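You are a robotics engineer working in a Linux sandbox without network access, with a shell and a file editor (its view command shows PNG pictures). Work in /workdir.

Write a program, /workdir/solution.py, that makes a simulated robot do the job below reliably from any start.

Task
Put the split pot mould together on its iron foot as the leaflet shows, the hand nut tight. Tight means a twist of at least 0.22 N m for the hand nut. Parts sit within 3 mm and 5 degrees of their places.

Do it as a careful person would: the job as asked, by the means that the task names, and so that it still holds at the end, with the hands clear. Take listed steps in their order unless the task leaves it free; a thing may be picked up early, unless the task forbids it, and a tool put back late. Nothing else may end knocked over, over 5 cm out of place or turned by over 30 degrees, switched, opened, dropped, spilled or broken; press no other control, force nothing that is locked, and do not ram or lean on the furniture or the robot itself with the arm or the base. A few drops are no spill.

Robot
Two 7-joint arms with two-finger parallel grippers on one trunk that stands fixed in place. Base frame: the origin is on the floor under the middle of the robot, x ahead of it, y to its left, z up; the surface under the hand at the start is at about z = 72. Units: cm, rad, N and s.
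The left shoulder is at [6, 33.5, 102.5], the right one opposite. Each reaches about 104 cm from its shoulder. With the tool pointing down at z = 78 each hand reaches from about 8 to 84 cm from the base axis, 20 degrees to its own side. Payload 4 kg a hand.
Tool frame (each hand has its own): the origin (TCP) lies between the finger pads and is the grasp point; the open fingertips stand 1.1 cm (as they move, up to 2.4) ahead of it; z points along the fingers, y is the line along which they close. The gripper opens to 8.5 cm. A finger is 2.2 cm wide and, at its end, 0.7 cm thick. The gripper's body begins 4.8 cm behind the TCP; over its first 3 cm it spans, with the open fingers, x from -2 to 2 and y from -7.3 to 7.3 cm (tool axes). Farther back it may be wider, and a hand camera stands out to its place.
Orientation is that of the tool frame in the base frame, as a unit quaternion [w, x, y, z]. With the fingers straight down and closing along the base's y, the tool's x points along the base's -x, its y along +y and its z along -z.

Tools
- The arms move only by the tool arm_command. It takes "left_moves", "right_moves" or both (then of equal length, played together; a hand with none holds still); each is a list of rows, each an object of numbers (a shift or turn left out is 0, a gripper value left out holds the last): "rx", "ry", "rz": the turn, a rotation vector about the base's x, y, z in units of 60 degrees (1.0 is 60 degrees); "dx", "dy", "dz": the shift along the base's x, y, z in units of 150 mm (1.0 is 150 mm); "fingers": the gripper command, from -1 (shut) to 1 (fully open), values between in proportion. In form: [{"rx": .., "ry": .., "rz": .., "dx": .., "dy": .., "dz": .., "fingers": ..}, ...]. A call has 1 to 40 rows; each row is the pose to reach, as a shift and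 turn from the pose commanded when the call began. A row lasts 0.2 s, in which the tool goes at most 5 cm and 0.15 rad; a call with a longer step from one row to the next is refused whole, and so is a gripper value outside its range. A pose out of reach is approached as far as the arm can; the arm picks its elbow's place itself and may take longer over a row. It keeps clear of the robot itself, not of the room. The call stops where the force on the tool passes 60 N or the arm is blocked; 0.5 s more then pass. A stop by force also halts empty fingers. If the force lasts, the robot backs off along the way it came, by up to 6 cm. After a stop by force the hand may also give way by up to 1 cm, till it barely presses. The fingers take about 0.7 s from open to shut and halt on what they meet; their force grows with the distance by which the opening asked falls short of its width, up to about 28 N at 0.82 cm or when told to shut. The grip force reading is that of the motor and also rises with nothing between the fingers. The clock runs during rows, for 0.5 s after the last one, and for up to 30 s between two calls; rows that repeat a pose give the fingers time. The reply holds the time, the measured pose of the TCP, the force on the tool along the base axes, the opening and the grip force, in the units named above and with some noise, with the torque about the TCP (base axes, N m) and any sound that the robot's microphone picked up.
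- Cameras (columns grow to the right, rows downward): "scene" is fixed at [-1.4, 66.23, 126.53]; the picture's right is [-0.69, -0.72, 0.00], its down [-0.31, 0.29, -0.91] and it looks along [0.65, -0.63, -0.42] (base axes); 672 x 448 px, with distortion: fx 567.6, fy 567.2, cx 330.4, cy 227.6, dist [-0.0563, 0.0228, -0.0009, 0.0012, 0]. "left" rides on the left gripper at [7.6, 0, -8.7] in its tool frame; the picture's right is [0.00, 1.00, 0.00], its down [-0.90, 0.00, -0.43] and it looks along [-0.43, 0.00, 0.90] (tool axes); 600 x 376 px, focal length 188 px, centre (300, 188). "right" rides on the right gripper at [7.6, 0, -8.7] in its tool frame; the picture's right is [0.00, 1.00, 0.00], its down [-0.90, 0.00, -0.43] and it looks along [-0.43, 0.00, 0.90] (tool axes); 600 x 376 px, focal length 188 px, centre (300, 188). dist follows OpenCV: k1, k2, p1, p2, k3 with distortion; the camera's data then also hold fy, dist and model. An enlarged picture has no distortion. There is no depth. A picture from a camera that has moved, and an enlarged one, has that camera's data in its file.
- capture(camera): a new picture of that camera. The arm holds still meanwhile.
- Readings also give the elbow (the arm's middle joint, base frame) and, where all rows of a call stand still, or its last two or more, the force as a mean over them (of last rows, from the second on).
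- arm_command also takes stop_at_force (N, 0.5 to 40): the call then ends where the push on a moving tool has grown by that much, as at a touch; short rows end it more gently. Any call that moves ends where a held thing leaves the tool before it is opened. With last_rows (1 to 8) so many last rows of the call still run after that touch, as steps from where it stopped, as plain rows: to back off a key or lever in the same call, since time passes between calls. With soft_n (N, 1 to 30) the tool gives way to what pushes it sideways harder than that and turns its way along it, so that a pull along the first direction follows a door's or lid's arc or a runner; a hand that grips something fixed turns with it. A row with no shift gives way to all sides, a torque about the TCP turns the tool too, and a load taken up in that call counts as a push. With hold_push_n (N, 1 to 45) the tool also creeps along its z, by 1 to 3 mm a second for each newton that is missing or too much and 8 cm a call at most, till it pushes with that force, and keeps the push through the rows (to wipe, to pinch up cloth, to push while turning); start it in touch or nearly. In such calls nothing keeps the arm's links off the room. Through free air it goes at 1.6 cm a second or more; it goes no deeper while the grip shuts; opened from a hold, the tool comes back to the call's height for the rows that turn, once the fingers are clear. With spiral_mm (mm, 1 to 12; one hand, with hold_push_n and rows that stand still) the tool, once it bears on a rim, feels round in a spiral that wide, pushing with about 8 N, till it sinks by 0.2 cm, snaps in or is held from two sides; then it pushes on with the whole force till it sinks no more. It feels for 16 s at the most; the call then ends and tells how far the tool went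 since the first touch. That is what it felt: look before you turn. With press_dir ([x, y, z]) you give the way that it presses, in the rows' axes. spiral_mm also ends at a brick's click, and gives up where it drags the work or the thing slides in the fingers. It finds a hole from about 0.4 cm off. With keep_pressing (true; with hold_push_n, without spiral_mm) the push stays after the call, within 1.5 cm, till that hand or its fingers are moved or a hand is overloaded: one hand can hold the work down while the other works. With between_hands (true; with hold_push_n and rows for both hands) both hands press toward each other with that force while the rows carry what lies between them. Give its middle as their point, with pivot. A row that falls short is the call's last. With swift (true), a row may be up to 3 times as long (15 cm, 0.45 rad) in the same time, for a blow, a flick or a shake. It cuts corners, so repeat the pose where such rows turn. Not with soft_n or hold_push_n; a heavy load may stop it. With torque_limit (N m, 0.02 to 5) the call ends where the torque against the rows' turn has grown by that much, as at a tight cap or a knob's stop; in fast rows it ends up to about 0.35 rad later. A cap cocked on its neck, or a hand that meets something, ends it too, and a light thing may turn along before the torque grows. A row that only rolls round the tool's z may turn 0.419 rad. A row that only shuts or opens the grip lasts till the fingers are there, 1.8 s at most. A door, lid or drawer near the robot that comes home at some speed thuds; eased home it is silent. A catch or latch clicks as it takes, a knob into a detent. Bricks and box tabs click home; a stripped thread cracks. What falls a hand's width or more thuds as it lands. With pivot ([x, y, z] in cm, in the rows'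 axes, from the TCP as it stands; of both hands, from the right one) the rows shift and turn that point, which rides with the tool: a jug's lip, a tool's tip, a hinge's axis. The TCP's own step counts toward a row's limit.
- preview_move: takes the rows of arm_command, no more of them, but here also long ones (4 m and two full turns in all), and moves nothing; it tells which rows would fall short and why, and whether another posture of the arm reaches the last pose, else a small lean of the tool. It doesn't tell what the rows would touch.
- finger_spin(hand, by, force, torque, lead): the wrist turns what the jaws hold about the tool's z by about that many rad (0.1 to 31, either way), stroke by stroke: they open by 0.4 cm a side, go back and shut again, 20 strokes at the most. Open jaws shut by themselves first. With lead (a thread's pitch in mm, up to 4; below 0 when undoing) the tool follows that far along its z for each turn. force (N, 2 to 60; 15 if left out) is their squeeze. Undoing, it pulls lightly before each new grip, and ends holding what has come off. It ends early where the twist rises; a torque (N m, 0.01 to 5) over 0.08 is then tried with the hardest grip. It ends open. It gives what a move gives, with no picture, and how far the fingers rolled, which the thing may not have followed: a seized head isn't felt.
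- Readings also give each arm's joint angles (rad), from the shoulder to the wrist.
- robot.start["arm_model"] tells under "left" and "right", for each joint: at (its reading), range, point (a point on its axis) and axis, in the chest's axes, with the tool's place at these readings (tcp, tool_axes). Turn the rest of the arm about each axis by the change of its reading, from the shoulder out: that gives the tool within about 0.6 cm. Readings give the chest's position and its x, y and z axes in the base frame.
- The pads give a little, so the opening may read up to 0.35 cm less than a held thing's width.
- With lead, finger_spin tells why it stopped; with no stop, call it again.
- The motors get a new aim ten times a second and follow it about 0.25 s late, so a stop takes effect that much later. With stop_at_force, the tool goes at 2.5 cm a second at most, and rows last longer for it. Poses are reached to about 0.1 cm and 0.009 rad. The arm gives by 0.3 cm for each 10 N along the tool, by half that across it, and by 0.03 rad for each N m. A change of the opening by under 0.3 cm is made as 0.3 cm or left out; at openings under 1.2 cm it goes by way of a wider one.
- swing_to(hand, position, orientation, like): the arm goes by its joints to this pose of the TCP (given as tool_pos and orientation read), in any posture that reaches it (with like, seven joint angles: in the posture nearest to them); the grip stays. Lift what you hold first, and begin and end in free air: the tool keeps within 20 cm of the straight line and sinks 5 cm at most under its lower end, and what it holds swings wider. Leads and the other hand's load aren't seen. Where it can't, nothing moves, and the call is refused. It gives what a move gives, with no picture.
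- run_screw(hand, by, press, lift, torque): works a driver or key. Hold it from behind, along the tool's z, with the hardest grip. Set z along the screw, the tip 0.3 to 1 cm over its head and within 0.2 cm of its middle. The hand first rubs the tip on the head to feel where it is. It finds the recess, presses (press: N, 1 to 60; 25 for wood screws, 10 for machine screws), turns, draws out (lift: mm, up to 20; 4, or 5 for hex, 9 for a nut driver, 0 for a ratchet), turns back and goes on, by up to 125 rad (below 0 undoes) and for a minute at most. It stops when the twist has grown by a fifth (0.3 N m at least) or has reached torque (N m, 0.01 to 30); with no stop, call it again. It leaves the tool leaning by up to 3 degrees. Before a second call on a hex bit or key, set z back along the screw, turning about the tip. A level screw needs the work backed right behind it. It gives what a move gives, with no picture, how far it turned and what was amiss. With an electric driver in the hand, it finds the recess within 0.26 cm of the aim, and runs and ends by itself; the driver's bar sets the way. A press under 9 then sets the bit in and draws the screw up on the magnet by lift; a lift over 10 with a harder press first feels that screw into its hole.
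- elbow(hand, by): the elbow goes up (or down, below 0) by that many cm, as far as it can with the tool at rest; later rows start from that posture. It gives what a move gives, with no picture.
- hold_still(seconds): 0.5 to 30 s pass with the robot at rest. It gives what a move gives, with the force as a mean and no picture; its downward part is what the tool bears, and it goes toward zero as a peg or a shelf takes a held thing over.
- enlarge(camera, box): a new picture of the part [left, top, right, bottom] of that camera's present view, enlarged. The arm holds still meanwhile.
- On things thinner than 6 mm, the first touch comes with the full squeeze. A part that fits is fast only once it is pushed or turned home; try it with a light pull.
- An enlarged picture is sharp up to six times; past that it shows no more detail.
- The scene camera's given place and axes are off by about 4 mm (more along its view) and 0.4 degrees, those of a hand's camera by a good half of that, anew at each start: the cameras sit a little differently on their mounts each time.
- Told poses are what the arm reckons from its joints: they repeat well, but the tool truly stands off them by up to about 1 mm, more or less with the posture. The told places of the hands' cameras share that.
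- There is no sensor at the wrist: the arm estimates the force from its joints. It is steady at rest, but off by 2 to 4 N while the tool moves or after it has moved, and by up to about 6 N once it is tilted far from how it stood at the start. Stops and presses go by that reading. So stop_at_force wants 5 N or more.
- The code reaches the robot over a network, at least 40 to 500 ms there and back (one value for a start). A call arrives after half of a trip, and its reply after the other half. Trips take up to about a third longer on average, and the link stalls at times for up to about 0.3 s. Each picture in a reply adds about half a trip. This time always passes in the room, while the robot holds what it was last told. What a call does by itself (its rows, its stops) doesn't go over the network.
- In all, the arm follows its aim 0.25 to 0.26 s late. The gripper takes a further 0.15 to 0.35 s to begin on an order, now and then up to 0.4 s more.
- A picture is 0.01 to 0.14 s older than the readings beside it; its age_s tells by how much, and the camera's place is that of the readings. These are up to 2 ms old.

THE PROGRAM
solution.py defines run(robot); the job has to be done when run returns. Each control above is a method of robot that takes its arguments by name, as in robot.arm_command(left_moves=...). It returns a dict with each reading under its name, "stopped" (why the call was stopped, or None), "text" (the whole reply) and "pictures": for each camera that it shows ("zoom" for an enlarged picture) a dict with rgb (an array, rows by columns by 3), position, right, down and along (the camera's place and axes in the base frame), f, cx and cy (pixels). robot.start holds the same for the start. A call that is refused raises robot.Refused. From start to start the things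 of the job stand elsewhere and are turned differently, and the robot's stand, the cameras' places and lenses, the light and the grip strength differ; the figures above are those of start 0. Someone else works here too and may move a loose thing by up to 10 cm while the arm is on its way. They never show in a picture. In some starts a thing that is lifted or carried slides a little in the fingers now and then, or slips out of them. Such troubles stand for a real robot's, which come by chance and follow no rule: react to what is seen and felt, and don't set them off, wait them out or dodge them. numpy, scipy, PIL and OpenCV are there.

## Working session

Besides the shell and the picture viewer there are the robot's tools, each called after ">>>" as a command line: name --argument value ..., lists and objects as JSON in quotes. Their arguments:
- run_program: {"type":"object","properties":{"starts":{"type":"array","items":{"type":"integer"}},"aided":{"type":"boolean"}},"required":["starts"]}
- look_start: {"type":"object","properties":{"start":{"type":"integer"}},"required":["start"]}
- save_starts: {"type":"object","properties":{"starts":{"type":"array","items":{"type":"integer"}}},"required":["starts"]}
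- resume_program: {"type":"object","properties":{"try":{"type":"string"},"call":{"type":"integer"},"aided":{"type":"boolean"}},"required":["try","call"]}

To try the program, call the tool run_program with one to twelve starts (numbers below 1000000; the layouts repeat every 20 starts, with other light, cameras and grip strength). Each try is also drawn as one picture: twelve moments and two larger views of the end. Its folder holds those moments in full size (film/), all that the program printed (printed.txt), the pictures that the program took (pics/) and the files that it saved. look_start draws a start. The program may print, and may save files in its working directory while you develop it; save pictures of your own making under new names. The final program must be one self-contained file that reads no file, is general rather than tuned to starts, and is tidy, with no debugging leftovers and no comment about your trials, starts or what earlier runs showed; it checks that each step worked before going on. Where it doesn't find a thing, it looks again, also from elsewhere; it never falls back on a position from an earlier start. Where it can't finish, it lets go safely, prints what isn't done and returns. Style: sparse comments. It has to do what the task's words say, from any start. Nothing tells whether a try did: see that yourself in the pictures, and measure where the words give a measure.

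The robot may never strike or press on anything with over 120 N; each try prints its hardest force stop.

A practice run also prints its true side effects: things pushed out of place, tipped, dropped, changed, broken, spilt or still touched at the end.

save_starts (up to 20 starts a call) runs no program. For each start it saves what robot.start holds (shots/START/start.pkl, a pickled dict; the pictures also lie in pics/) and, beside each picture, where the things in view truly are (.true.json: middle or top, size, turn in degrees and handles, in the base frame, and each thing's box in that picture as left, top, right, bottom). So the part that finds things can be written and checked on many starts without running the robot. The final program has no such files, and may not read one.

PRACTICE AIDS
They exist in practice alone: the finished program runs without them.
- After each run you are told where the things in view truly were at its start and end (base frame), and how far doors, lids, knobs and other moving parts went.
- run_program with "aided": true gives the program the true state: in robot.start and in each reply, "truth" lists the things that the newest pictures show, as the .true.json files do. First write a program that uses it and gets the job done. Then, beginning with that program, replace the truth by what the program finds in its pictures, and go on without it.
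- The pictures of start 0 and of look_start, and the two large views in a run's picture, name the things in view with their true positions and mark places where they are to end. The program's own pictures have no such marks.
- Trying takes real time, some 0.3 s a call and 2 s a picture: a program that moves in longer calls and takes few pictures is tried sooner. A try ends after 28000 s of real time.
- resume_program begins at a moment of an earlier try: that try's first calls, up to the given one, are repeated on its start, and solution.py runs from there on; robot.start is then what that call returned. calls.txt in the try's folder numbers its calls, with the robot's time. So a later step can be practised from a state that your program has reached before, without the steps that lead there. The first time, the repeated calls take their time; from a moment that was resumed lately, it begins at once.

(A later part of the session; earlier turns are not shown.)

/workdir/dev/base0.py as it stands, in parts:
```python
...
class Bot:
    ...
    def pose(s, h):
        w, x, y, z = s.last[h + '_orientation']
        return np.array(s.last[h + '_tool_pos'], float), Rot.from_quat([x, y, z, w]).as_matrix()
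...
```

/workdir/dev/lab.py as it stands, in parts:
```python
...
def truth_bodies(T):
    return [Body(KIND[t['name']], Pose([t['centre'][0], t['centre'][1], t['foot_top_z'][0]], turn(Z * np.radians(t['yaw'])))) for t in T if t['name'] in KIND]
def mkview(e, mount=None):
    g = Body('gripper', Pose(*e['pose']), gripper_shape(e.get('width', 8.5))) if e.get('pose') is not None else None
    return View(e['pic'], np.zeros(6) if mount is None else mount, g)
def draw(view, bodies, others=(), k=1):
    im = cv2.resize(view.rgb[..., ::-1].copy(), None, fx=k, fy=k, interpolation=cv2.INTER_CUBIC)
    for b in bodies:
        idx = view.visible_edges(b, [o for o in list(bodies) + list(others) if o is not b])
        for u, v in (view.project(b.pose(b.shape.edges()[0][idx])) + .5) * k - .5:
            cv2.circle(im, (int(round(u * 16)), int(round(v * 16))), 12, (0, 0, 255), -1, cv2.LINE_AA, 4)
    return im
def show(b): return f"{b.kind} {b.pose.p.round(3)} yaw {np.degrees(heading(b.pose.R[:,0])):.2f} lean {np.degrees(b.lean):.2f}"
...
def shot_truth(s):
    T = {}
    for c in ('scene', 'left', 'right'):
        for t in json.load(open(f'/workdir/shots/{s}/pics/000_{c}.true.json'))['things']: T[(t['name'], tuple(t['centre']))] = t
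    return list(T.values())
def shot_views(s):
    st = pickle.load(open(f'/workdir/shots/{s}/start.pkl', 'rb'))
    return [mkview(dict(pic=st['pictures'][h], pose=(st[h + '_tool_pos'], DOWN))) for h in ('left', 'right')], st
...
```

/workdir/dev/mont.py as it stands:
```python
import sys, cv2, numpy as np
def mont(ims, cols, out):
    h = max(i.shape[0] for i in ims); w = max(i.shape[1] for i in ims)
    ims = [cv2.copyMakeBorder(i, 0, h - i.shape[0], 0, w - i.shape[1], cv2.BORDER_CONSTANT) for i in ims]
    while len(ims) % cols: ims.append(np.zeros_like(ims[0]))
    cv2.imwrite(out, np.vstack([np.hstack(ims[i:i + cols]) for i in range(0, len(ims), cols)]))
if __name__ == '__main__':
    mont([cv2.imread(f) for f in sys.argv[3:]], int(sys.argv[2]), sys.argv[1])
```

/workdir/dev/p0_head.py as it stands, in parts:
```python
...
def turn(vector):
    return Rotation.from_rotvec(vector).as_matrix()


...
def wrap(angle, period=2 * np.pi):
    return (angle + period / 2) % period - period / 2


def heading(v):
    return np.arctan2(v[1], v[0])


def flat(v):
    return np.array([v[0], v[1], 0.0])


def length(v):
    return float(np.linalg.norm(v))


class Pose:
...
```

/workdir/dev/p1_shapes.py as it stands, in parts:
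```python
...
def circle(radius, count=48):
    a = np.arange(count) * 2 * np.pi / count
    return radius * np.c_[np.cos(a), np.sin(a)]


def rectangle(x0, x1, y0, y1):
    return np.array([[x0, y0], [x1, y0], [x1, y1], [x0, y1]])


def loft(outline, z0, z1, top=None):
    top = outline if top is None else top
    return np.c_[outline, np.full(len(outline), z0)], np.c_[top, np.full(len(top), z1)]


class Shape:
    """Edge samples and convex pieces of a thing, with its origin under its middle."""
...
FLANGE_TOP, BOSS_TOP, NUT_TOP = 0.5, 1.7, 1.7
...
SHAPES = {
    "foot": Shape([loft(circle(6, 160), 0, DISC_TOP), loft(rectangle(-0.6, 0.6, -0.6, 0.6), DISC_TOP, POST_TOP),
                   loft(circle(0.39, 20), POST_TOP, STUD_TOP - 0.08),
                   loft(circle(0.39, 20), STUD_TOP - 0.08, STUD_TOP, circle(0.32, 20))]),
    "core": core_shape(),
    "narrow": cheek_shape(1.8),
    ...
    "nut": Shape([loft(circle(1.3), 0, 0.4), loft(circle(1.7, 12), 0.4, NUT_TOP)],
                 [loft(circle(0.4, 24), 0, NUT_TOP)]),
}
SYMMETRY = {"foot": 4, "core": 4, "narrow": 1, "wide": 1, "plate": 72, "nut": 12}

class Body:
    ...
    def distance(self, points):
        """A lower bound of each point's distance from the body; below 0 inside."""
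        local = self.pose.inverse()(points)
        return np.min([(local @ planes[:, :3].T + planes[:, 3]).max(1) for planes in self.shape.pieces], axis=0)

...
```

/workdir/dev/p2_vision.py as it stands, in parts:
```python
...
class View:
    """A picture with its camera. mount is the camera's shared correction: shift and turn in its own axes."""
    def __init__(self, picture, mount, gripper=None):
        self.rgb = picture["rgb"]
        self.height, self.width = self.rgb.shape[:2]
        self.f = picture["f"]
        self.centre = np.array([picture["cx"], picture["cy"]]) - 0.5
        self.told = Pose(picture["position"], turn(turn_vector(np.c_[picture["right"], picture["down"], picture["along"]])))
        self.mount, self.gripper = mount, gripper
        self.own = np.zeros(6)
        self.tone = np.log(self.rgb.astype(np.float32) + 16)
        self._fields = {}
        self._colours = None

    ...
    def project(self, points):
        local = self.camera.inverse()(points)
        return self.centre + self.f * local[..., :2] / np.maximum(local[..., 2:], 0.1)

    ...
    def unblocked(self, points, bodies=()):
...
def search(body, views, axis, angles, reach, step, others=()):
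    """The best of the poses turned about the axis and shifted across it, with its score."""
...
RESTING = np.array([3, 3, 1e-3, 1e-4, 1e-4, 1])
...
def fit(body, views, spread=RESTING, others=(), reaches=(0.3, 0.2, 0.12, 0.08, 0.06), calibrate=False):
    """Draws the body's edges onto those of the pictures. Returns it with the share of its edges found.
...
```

View /tmp/o.png

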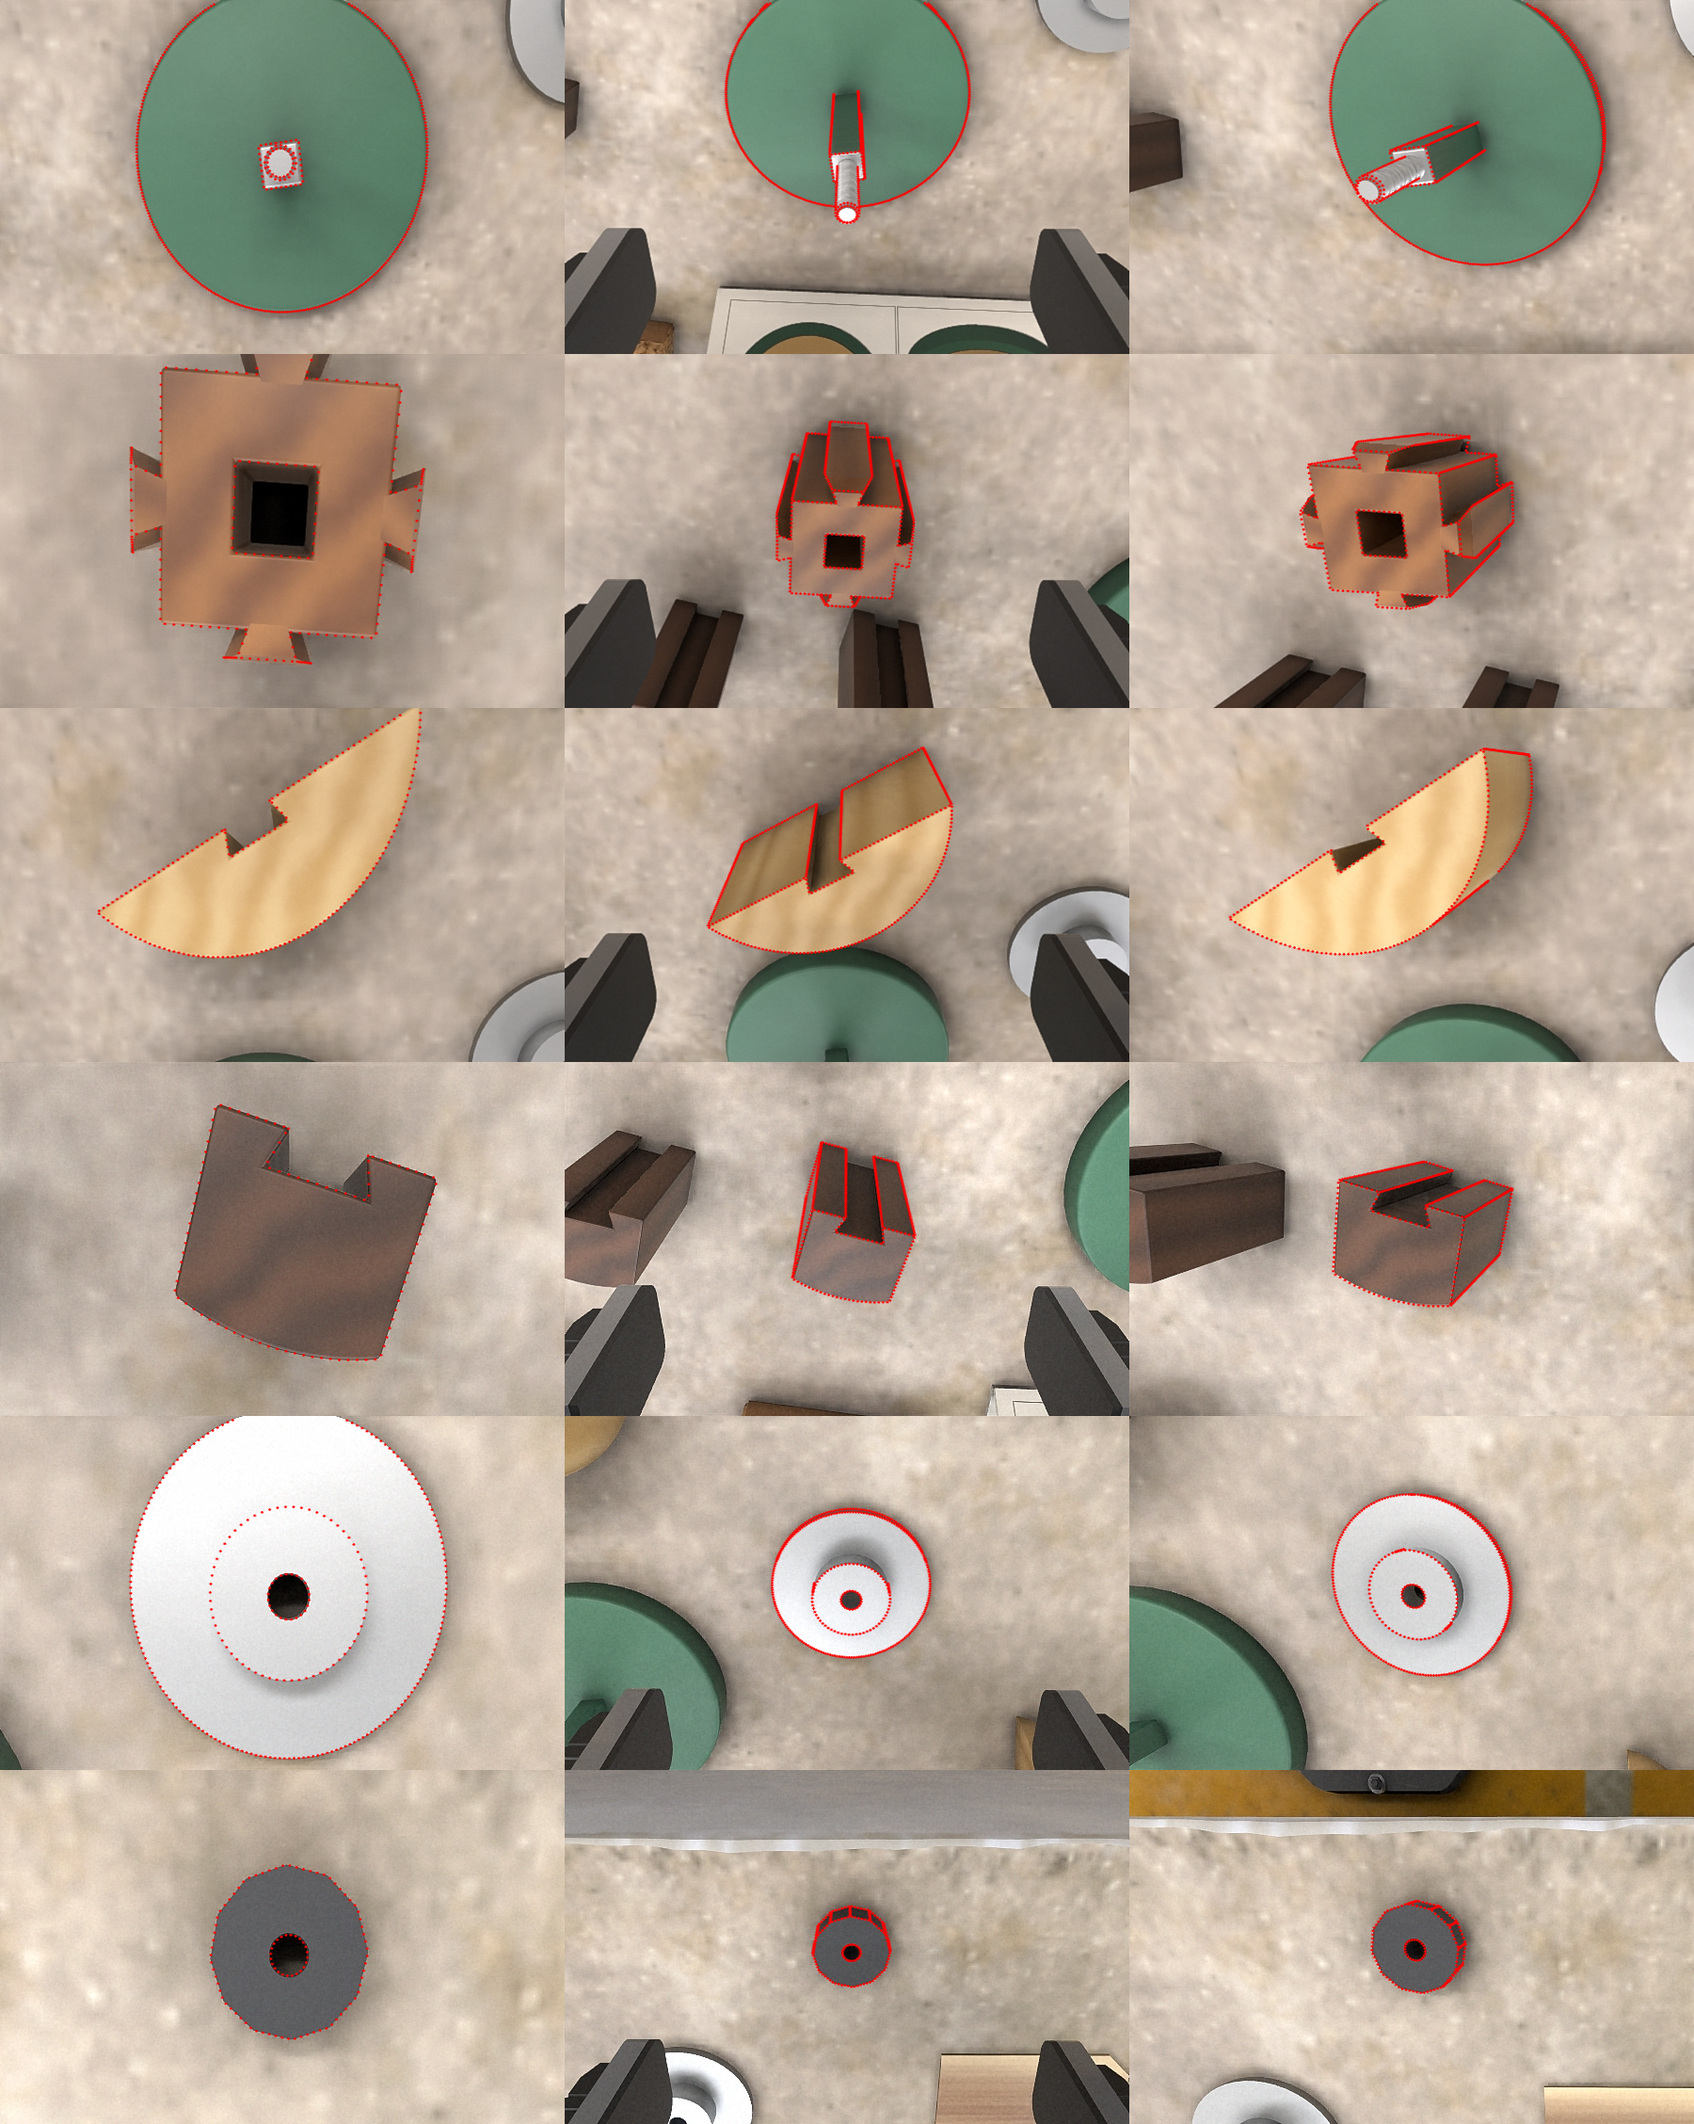

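```bash
cd /workdir; cat > /tmp/t4.py <<'EOF'
exec(open('/workdir/dev/lab.py').read())
ims=[]
for s in (21,22):
    D = pickle.load(open(f'/workdir/runs/005_start{s}/log.pkl','rb'))
    t=[t for t in D['truth'] if t['name']=='leaflet'][0]
    R=turn(Z*np.radians(t['yaw']+90)); p=np.array([*t['centre'][:2],72])-R[:,0]*9.65
    vs=[mkview(D['scene'])]+[mkview(e) for e in D['survey']]
    for Lp in (29.7,30,31):
        lam=np.arccos(26.4/Lp)
        sh=Shape([loft(rectangle(0,0.1,-21,21),0,26.4,rectangle(0,0.1,-21,21)+[26.4*np.tan(lam),0])],step=.5)
        b=Body('leaflet',Pose(p,R),sh)
        b2,q=fit(b,vs,LOOSE,reaches=(1.5,1,.7,.5,.3))
        print(s,Lp,np.degrees(lam),show(b),show(b2),q)
    ims+=[draw(vs[0],[b]),draw(vs[3],[b])]
mont(ims,2,'/tmp/o.png')
EOF
python3 /tmp/t4.py
```

```text
21 29.7 27.266044450732828 leaflet [67.45 12.9  72.  ] yaw 0.00 lean 0.00 leaflet [67.493 13.141 72.373] yaw 0.46 lean 1.29 0.8424174271138326
21 30 28.35763657632798 leaflet [67.45 12.9  72.  ] yaw 0.00 lean 0.00 leaflet [67.443 13.154 72.431] yaw 0.45 lean 1.77 0.830125412882441
21 31 31.612466623816054 leaflet [67.45 12.9  72.  ] yaw 0.00 lean 0.00 leaflet [67.577 13.007 72.258] yaw 0.01 lean 1.73 0.7460576043917401
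22 29.7 27.266044450732828 leaflet [59.156 17.063 72.   ] yaw 2.00 lean 0.00 leaflet [58.881 16.74  72.534] yaw 1.78 lean 3.70 0.7578842156004976
22 30 28.35763657632798 leaflet [59.156 17.063 72.   ] yaw 2.00 lean 0.00 leaflet [58.894 16.728 72.463] yaw 1.84 lean 2.62 0.74848076037542
22 31 31.612466623816054 leaflet [59.156 17.063 72.   ] yaw 2.00 lean 0.00 leaflet [58.911 16.671 72.434] yaw 2.25 lean 1.67 0.7177477440546421
```

View /tmp/o.png

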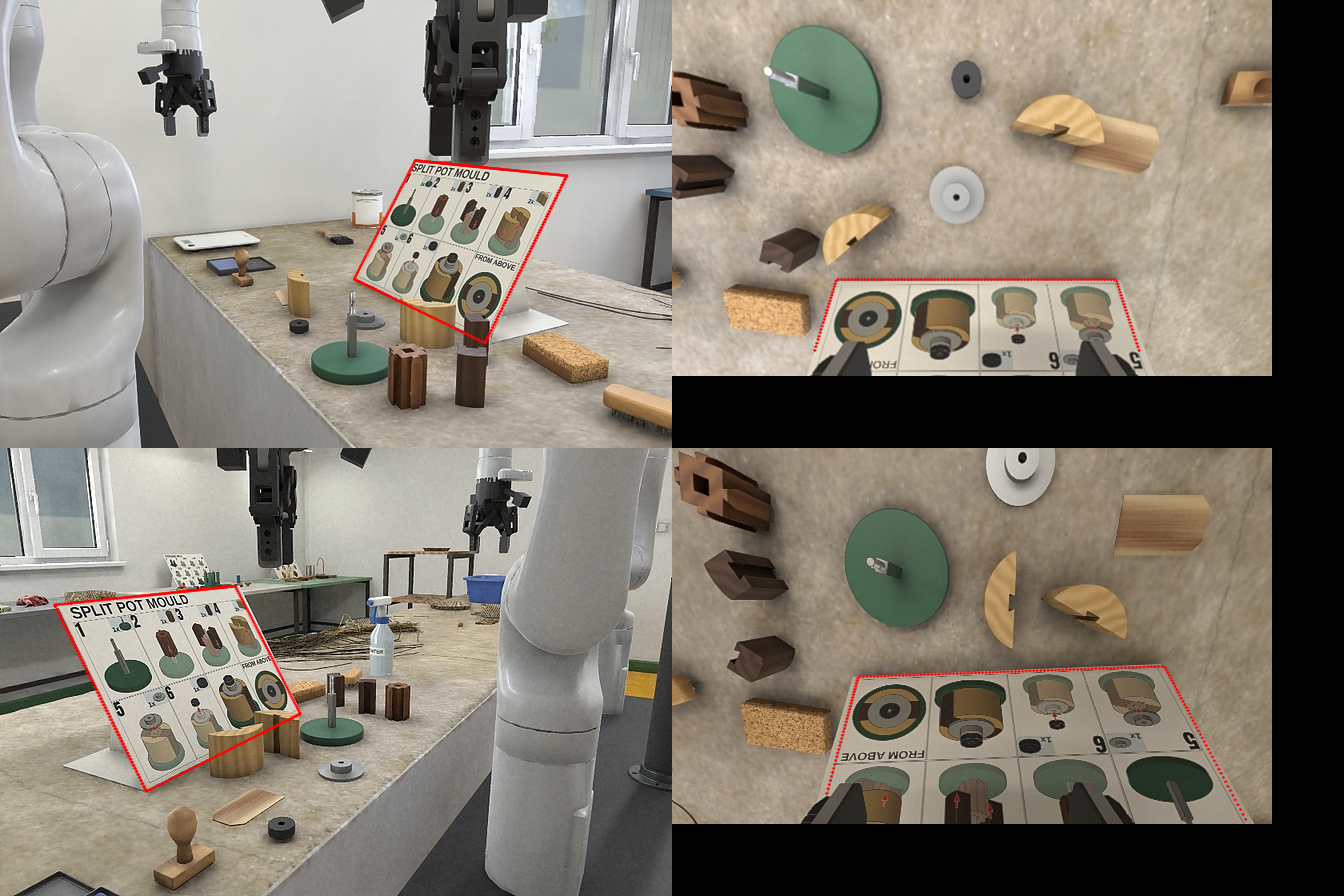

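```bash
cd /workdir/dev && python3 - <<'EOF'
s=open('p1_shapes.py').read()
s=s.replace('''                 [loft(circle(0.4, 24), 0, NUT_TOP)]),
}''','''                 [loft(circle(0.4, 24), 0, NUT_TOP)]),
    "leaflet": Shape([loft(rectangle(0, 0.1, -21, 21), 0, 26.5, rectangle(15.2, 15.3, -21, 21))], step=0.5),
}''')
open('p1_shapes.py','w').write(s)
EOF
cat > p3_find.py <<'EOF'
# Brightness, red over green and yellow over blue, against the bench's own: mean and spread.
COLOURS = {
    "bench": ((-0.06, 0.0, 0.01), (0.2, 0.03, 0.05)),
    "foot": ((-0.45, -0.35, -0.11), (0.25, 0.08, 0.05)),
    "core": ((-0.75, 0.24, 0.31), (0.45, 0.06, 0.1)),
    "narrow": ((-0.95, 0.13, 0.1), (0.35, 0.045, 0.06)),
    "wide": ((-0.2, 0.12, 0.32), (0.3, 0.04, 0.08)),
    "plate": ((0.0, -0.07, -0.11), (0.28, 0.03, 0.04)),
    "nut": ((-0.9, -0.07, -0.12), (0.25, 0.035, 0.05)),
}
# Height and radius of a disc that lies inside the part however it rests.
PROBES = {"foot": (1.2, 4.5), "core": (2.5, 1.8), "narrow": (2.0, 1.3), "wide": (2.0, 1.5), "plate": (0.5, 2.8), "nut": (1.2, 1.3)}
CELL = 0.4
BENCH_X, BENCH_Y = np.arange(22, 88, CELL), np.arange(-52, 56, CELL)


def sample(image, uv):
    return cv2.remap(image, uv.astype(np.float32), None, cv2.INTER_LINEAR)


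def bench_grid(z, stride=1):
    return np.dstack(np.broadcast_arrays(BENCH_X[::stride, None], BENCH_Y[None, ::stride], z))


def likeness(view, table):
    """For each kind of part, a map of how much each pixel looks like it."""
    if view.likeness is None:
        grid = bench_grid(table, 3).reshape(-1, 3)
        grid = grid[(grid[:, 0] > 38) & (grid[:, 0] < 68)]
        tone = cv2.GaussianBlur(view.tone, (0, 0), 0.8)
        seen = view.project(grid[view.unblocked(grid)])
        bench = np.median(sample(tone, seen[None])[0] if len(seen) > 20 else tone.reshape(-1, 3), axis=0)
        colour = (tone - bench) @ np.array([[1 / 3, 1 / 3, 1 / 3], [1, -1, 0], [0.5, 0.5, -1]], np.float32).T
        odds = {kind: np.exp(-0.5 * (((colour - np.float32(mean)) / np.float32(spread)) ** 2).sum(2))
                for kind, (mean, spread) in COLOURS.items()}
        total = sum(odds.values()) + 0.01
        view.likeness = {kind: value / total for kind, value in odds.items()}
    return view.likeness


def colour_peaks(kind, views, table, count, known=()):
    """Places on the bench where the views agree on the part's colour, best first."""
    height, radius = PROBES[kind]
    grid = bench_grid(table + height)
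    coarse = bench_grid(table + height, 3)
    total, seen = np.zeros(grid.shape[:2], np.float32), np.zeros(grid.shape[:2], np.float32)
    for view in views:
        free = view.unblocked(coarse.reshape(-1, 3), known).reshape(coarse.shape[:2])
        free = np.kron(free, np.ones((3, 3)))[:len(BENCH_X), :len(BENCH_Y)]
        total += free * sample(likeness(view, table)[kind], view.project(grid))
        seen += free
    size = 2 * round(radius / CELL) + 1
    disc = cv2.getStructuringElement(cv2.MORPH_ELLIPSE, (size, size)).astype(np.float32)
    score = cv2.filter2D((total / (seen + 0.3)) ** 2, -1, disc / disc.sum())
    peaks = []
    while len(peaks) < count and score.max() > 0.08:
        point = grid.reshape(-1, 3)[score.argmax()]
        peaks.append(np.array([point[0], point[1], table]))
        score[np.linalg.norm(grid - point, axis=2) < radius + 1.8] = 0
    return peaks


def colour_share(body, views, table, others=()):
    corners = body.shape.corners[::max(1, len(body.shape.corners) // 40)]
    points = body.pose(body.shape.middle + 0.7 * (corners - body.shape.middle))
    points = points[body.distance(points) < 0.3]
    values = [sample(likeness(view, table)[body.kind], view.project(points)[None])[0][view.unblocked(points, others)]
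              for view in views]
    values = np.concatenate(values)
    return float(values.mean()) if len(values) else 0.0


def resting(kind, R, place):
    """The part lying in this orientation on the bench, its middle over the place."""
    shape = SHAPES[kind]
    return Body(kind, Pose(place - flat(R @ shape.middle) - Z * (shape.corners @ R[2]).min(), R))


def match_at(kind, R, place, views, others, reach):
    """The best fit of a part that rests in this way near the place: the body and its score."""
    period = 2 * np.pi / (SYMMETRY[kind] if abs(R[2, 2]) > 0.99 else 1)
    body, _ = search(resting(kind, R, place), views, Z, np.arange(0, period - 0.01, 0.17), reach, 0.3, others)
    body, _ = fit(body, views, RESTING, others, reaches=(0.5, 0.3))
    return search(body, views, Z, [0], 0.4, 0.2, others)


def find(kind, views, table, known, count=1):
    """Up to count standing parts of this kind that are clear of the known bodies."""
    found = []
    for place in colour_peaks(kind, views, table, 3 * count + 1, known):
        if any(body.distance(place[None] + Z * PROBES[kind][0])[0] < 0.3 for body in known + [b for _, b in found]):
            continue
        body, score = match_at(kind, np.eye(3), place, views, known, 3.6 if kind == "wide" else 1.8)
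        score *= np.sqrt(colour_share(body, views, table, known))
        if DEBUG: print('     cand', kind, place.round(1), body.pose.p.round(1), round(score, 2))
        if score > 0.2:
            found.append((score, body))
    chosen = []
    for _, body in sorted(found, key=lambda entry: -entry[0]):
        if all(length(flat(body.middle - other.middle)) > 2.8 for other in chosen + known):
            chosen.append(body)
    return chosen[:count]


def find_leaflet(views, table):
    tiles = [Body("leaflet", Pose([x, y, table])) for x in (56, 68, 80) for y in range(-24, 40, 12)]
    body, score = max((search(tile, views, Z, np.arange(-0.36, 0.37, 0.06), 7, 0.7) for tile in tiles), key=lambda entry: entry[1])
    body, score = search(fit(body, views, RESTING, reaches=(1, 0.6))[0], views, Z, [0], 0.7, 0.7)
    if DEBUG: print('     leaflet', round(score, 2))
    return body if score > 0.15 else None


DEBUG = False
EOF
sed -i 's/        self._colours = None/        self.likeness = None/' p2_vision.py
cat > /tmp/t5.py <<'EOF'
exec(open('/workdir/dev/lab.py').read())
def test(s,vs,T,scene=None):
    t0=time.time(); B=truth_bodies(T); out=[]
    lf=find_leaflet(vs+([scene] if scene else []),72); t1=time.time()
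    tl=[t for t in T if t['name']=='leaflet']
    if tl and lf:
        R=turn(Z*np.radians(tl[0]['yaw']+90)); p=np.array([*tl[0]['centre'][:2],72])-R[:,0]*9.65
        out.append(f'leaf {length(lf.pose.p-p):.1f}')
    else: out.append(f'leaf? {lf and lf.pose.p.round(1)}')
    known=[lf] if lf else []
    for kind,n in (('foot',1),('core',1),('narrow',2),('wide',2),('plate',1),('nut',1)):
        F=find(kind,vs,72,known,n); known+=F
        for b in B:
            if b.kind!=kind: continue
            if not F: out.append(f'{kind} MISSING'); continue
            f=min(F,key=lambda f:length(f.pose.p-b.pose.p))
            e=length(f.pose.p-b.pose.p); a=np.degrees(wrap(heading(f.pose.R[:,0])-heading(b.pose.R[:,0]),2*np.pi/SYMMETRY[kind]))
            bad=e>1 or (abs(a)>10 and kind not in('foot','nut'))
            out.append(f'{kind[:2]} {e:.1f}/{a:.0f}'+(' BAD' if bad else ''))
    print(s,*out,f'{t1-t0:.1f}s {time.time()-t1:.1f}s',sep=' | ',flush=True)
if __name__=='__main__':
  for s in (20,21,22,23):
    D = pickle.load(open(f'/workdir/runs/005_start{s}/log.pkl','rb'))
    test(s,[mkview(e) for e in D['survey']],D['truth'][:8]+[t for t in D['truth'] if t['name']=='leaflet'],mkview(D['scene']))
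  for s in range(0,20):
    vs,st=shot_views(s); test(s,vs,shot_truth(s),View(st['pictures']['scene'],np.zeros(6)))
EOF
python3 /tmp/t5.py
```

```text
20 | leaf 0.3 | fo 0.2/4 | co 0.2/-1 | na 0.1/-2 | na 0.1/1 | wi 0.1/1 | wi 0.1/-0 | pl 0.1/-2 | nu 0.1/4 | 2.1s 7.1s
21 | leaf 0.3 | fo 0.2/-5 | co 0.2/-1 | na 0.3/1 | na 0.1/-1 | wi 0.3/-1 | wi 0.2/0 | pl 0.3/-2 | nu 0.3/-1 | 2.3s 7.7s
22 | leaf 0.1 | fo 0.3/-6 | co 0.3/-1 | na 0.3/-1 | na 0.3/-2 | wi 0.3/0 | wi 0.5/0 | pl 0.5/-1 | nu 57.2/11 BAD | 2.2s 7.2s
23 | leaf 4.2 | fo 0.1/-20 | co 0.1/-1 | na 0.1/-0 | na 0.1/-1 | wi 0.2/-0 | wi 0.1/-3 | pl 0.1/1 | nu 0.1/10 | 2.3s 6.4s
0 | leaf? [75.1 17.3 72. ] | fo 0.3/13 | co 0.3/-3 | na 0.5/-2 | na 0.3/4 | wi 0.9/14 BAD | wi 0.3/-0 | pl 0.3/-0 | nu 0.3/-6 | 1.8s 4.3s
1 | leaf 0.2 | fo 0.1/-31 | co 0.1/1 | na 0.1/0 | na 0.2/2 | wi 0.2/-1 | wi 0.2/-1 | pl 0.2/-2 | nu 0.1/3 | 2.0s 4.4s
2 | leaf 0.6 | fo 0.3/12 | co 0.3/-0 | na 0.3/-2 | na 0.4/-1 | wi 0.4/1 | wi 0.3/2 | pl 0.3/1 | nut MISSING | 1.4s 4.7s
3 | leaf? [79.4 14.5 72. ] | fo 0.1/-28 | co 0.3/-3 | na 0.2/4 | na 0.2/-0 | wi 0.2/-3 | wi 0.2/0 | pl 0.2/-2 | nu 0.2/14 | 1.6s 4.4s
4 | leaf 0.6 | fo 0.3/-18 | co 0.2/-4 | na 0.2/175 BAD | na 0.2/0 | wi 0.2/0 | wi 0.2/3 | pl 0.2/-1 | nu 0.2/11 | 1.7s 4.4s
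5 | leaf 0.7 | fo 0.3/9 | co 0.4/1 | na 0.4/-1 | na 0.3/-2 | wi 0.3/0 | wi 0.2/0 | pl 0.3/2 | nu 0.2/4 | 1.7s 5.0s
6 | leaf? [79.2 34.  72. ] | fo 0.3/0 | co 0.3/2 | na 0.3/4 | na 0.6/-176 BAD | wi 0.5/0 | wi 0.3/1 | pl 0.4/-1 | nu 0.5/7 | 1.8s 4.8s
7 | leaf 2.7 | fo 0.2/21 | co 0.2/-1 | na 0.2/0 | na 0.3/-1 | wi 0.2/0 | wi 0.1/-1 | pl 0.3/-1 | nu 0.2/1 | 1.8s 4.3s
8 | leaf? [ 73.7 -21.6  72. ] | fo 0.1/-16 | co 0.1/-0 | na 0.2/178 BAD | na 0.1/2 | wi 0.2/-1 | wi 0.4/2 | pl 0.4/-2 | nu 0.3/12 | 1.7s 4.2s
9 | leaf 0.5 | fo 0.4/8 | co 0.5/1 | na 0.5/2 | na 0.5/1 | wi 0.4/-0 | wi 0.4/0 | pl 0.5/-1 | nu 0.5/-4 | 1.6s 4.3s
10 | leaf? [75.7 28.  72. ] | fo 0.1/26 | co 0.2/-0 | na 0.3/178 BAD | na 0.1/-1 | wi 0.2/-1 | wi 1.4/124 BAD | pl 0.1/-1 | nu 0.1/14 | 1.5s 3.9s
11 | leaf 1.3 | fo 0.5/31 | co 0.9/0 | na 0.5/-2 | na 0.5/1 | wi 0.5/1 | wi 13.4/170 BAD | pl 0.5/1 | nu 20.1/14 BAD | 1.5s 3.7s
12 | leaf? [75.2 18.5 72. ] | fo 0.2/44 | co 0.1/-2 | na 0.3/180 BAD | na 0.1/176 BAD | wi 18.4/82 BAD | wi 0.2/0 | pl 0.2/2 | nu 0.3/4 | 1.6s 4.3s
13 | leaf 1.1 | fo 0.1/-4 | co 0.3/-1 | na 0.3/-4 | na 0.4/180 BAD | wi 0.2/1 | wi 8.8/-175 BAD | pl 0.1/1 | nu 0.2/3 | 1.5s 4.4s
14 | leaf? [69.4 22.1 72. ] | fo 0.4/-44 | co 0.3/0 | na 0.5/-130 BAD | na 0.3/-173 BAD | wi 0.2/-3 | wi 0.2/1 | pl 0.3/1 | nu 0.6/-5 | 1.6s 4.1s
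15 | leaf? [69.4 18.8 72. ] | fo 0.2/28 | co 0.3/1 | na 0.3/3 | na 0.2/-176 BAD | wi 0.3/0 | wi 0.3/1 | pl 0.1/-2 | nu 0.2/10 | 1.5s 4.4s
16 | leaf 0.6 | fo 0.3/-4 | co 0.1/2 | na 0.3/-2 | na 0.4/2 | wi 0.3/-0 | wi 0.2/-1 | pl 0.1/0 | nu 0.1/-15 | 1.5s 4.4s
17 | leaf 0.7 | fo 0.5/31 | co 0.5/-0 | na 0.5/7 | na 0.3/4 | wi 29.5/68 BAD | wi 0.3/-0 | pl 0.3/0 | nu 0.5/10 | 1.6s 4.2s
18 | leaf? [ 72.5 -19.1  72. ] | fo 0.0/-6 | co 0.1/0 | na 0.0/3 | na 0.2/3 | wi 0.2/2 | wi 0.1/-0 | pl 0.1/2 | nu 0.1/8 | 1.6s 3.9s
19 | leaf? [68.6 -6.6 72. ] | fo 0.5/5 | co 0.4/0 | na 0.4/-4 | na 0.4/4 | wi 0.5/-3 | wi 0.4/1 | pl 0.5/-2 | nu 0.5/14 | 1.5s 4.1s
```

```bash
cd /workdir; ls dev; cat > /tmp/t6.py <<'EOF'
exec(open('/workdir/dev/lab.py').read())
DEBUG=True
ims=[]
D = pickle.load(open(f'/workdir/runs/005_start22/log.pkl','rb'))
vs=[mkview(e) for e in D['survey']]
lf=find_leaflet(vs+[mkview(D['scene'])],72)
for k,n in (('foot',1),('core',1),('narrow',2),('wide',2),('plate',1),('nut',1)): F=find(k,vs,72,[lf],n)
ims+=[draw(vs[0],F), (255*likeness(vs[0],72)['nut'])[...,None].repeat(3,2).astype('u1')]
for s in (11,12,17):
    vs,st=shot_views(s); print(s,[show(b) for b in truth_bodies(shot_truth(s)) if b.kind=='wide'])
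    F=find('wide',vs,72,[],2)
    if s==12: ims+=[draw(vs[0],F), (255*likeness(vs[0],72)['wide'])[...,None].repeat(3,2).astype('u1')]
mont(ims,2,'/tmp/o.png')
EOF
python3 /tmp/t6.py
```

```text
base0.py
e1.py
e2.py
e3.py
lab.py
mont.py
p0_head.py
p1_shapes.py
p2_vision.py
p3_find.py
     leaflet 0.46
     cand foot [46.   3.6 72. ] [47.4  3.4 72. ] 0.56
     cand core [ 41.2 -12.   72. ] [ 41.  -11.9  72. ] 0.38
     cand core [ 64.  -10.8  72. ] [64.8 -8.8 72. ] 0.02
     cand core [ 63.2 -14.4  72. ] [ 61.5 -13.8  72. ] 0.03
     cand core [38.8 47.6 72. ] [39.7 48.2 72. ] 0.09
     cand narrow [ 56.  -12.8  72. ] [ 56.7 -13.3  72. ] 0.54
     cand narrow [ 48.4 -12.4  72. ] [ 48.2 -12.3  72. ] 0.48
     cand narrow [ 58.  -15.2  72. ] [ 56.7 -13.3  72. ] 0.53
     cand narrow [ 46.4 -14.8  72. ] [ 45.1 -12.9  72. ] 0.12
     cand narrow [ 80. -52.  72.] [ 79.2 -49.8  72. ] -0.0
     cand narrow [ 82.4 -49.6  72. ] [ 84.2 -48.   72. ] -0.01
     cand narrow [48.8 -9.2 72. ] [ 48.  -11.4  72. ] 0.15
     cand wide [50.4 25.2 72. ] [50.8 25.1 72. ] 0.54
     cand wide [ 66.8 -13.6  72. ] [ 63.8 -10.6  72. ] 0.09
     cand wide [49.2 14.8 72. ] [50.6 14.9 72. ] 0.48
     cand wide [ 62.8 -32.8  72. ] [ 61.1 -29.4  72. ] 0.17
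     cand wide [ 61.6 -28.8  72. ] [ 61.5 -30.4  72. ] 0.17
     cand wide [ 65.6 -16.8  72. ] [ 65.  -15.6  72. ] 0.14
     cand plate [ 60.  -43.6  72. ] [ 59.9 -44.4  72. ] 0.16
     cand plate [38.  17.2 72. ] [37.4 16.9 72. ] 0.59
     cand plate [ 62.4 -47.6  72. ] [ 60.3 -45.5  72. ] 0.1
     cand plate [ 64.4 -52.   72. ] [ 66.1 -50.1  72. ] 0.07
     cand nut [26.8 14.  72. ] [27.2 14.8 72. ] 0.15
     cand nut [70.8 47.2 72. ] [72.  45.9 72. ] 0.14
     cand nut [26.8 24.  72. ] [27.4 24.4 72. ] 0.21
     cand nut [ 26.8 -18.8  72. ] [ 26.8 -19.3  72. ] 0.23
11 ['wide [65.7  9.  72. ] yaw -154.00 lean 0.00', 'wide [63.4 21.8 72. ] yaw 37.00 lean 0.00']
     cand wide [ 74. -38.  72.] [ 73.2 -37.2  72. ] 0.14
     cand wide [ 78.4 -20.4  72. ] [ 74.4 -20.1  72. ] 0.14
     cand wide [ 72.8 -34.8  72. ] [ 70.  -34.6  72. ] 0.12
     cand wide [ 79.6 -17.2  72. ] [ 77.3 -20.   72. ] 0.21
     cand wide [68.4 10.  72. ] [66.1  8.7 72. ] 0.51
     cand wide [52.8 29.2 72. ] [52.1 27.7 72. ] 0.13
12 ['wide [58.9  8.  72. ] yaw -84.00 lean 0.00', 'wide [44.  18.5 72. ] yaw -2.00 lean 0.00']
     cand wide [ 76.8 -23.6  72. ] [ 73.3 -24.7  72. ] 0.16
     cand wide [ 75.6 -26.8  72. ] [ 73.3 -24.9  72. ] 0.16
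     cand wide [ 72.  -38.4  72. ] [ 71.6 -41.3  72. ] 0.13
     cand wide [ 72.8 -42.   72. ] [ 76.5 -45.7  72. ] 0.02
     cand wide [44.  20.8 72. ] [43.8 18.5 72. ] 0.5
     cand wide [ 78.8 -28.   72. ] [ 76.8 -24.7  72. ] 0.23
17 ['wide [36.6  3.6 72. ] yaw 29.00 lean 0.00', 'wide [55.2 26.2 72. ] yaw 97.00 lean 0.00']
     cand wide [ 62.8 -32.4  72. ] [ 59.5 -29.3  72. ] 0.13
     cand wide [ 67.2 -13.6  72. ] [ 69.1 -12.5  72. ] 0.04
     cand wide [ 62.  -28.8  72. ] [ 59.7 -29.6  72. ] 0.14
     cand wide [ 68.  -17.2  72. ] [ 64.5 -14.7  72. ] 0.17
     cand wide [ 66.8 -10.   72. ] [69.4 -6.1 72. ] 0.0
     cand wide [59.2 27.6 72. ] [55.3 26.4 72. ] 0.39
     cand wide [ 64.8 -16.   72. ] [ 64.7 -14.9  72. ] 0.17
```

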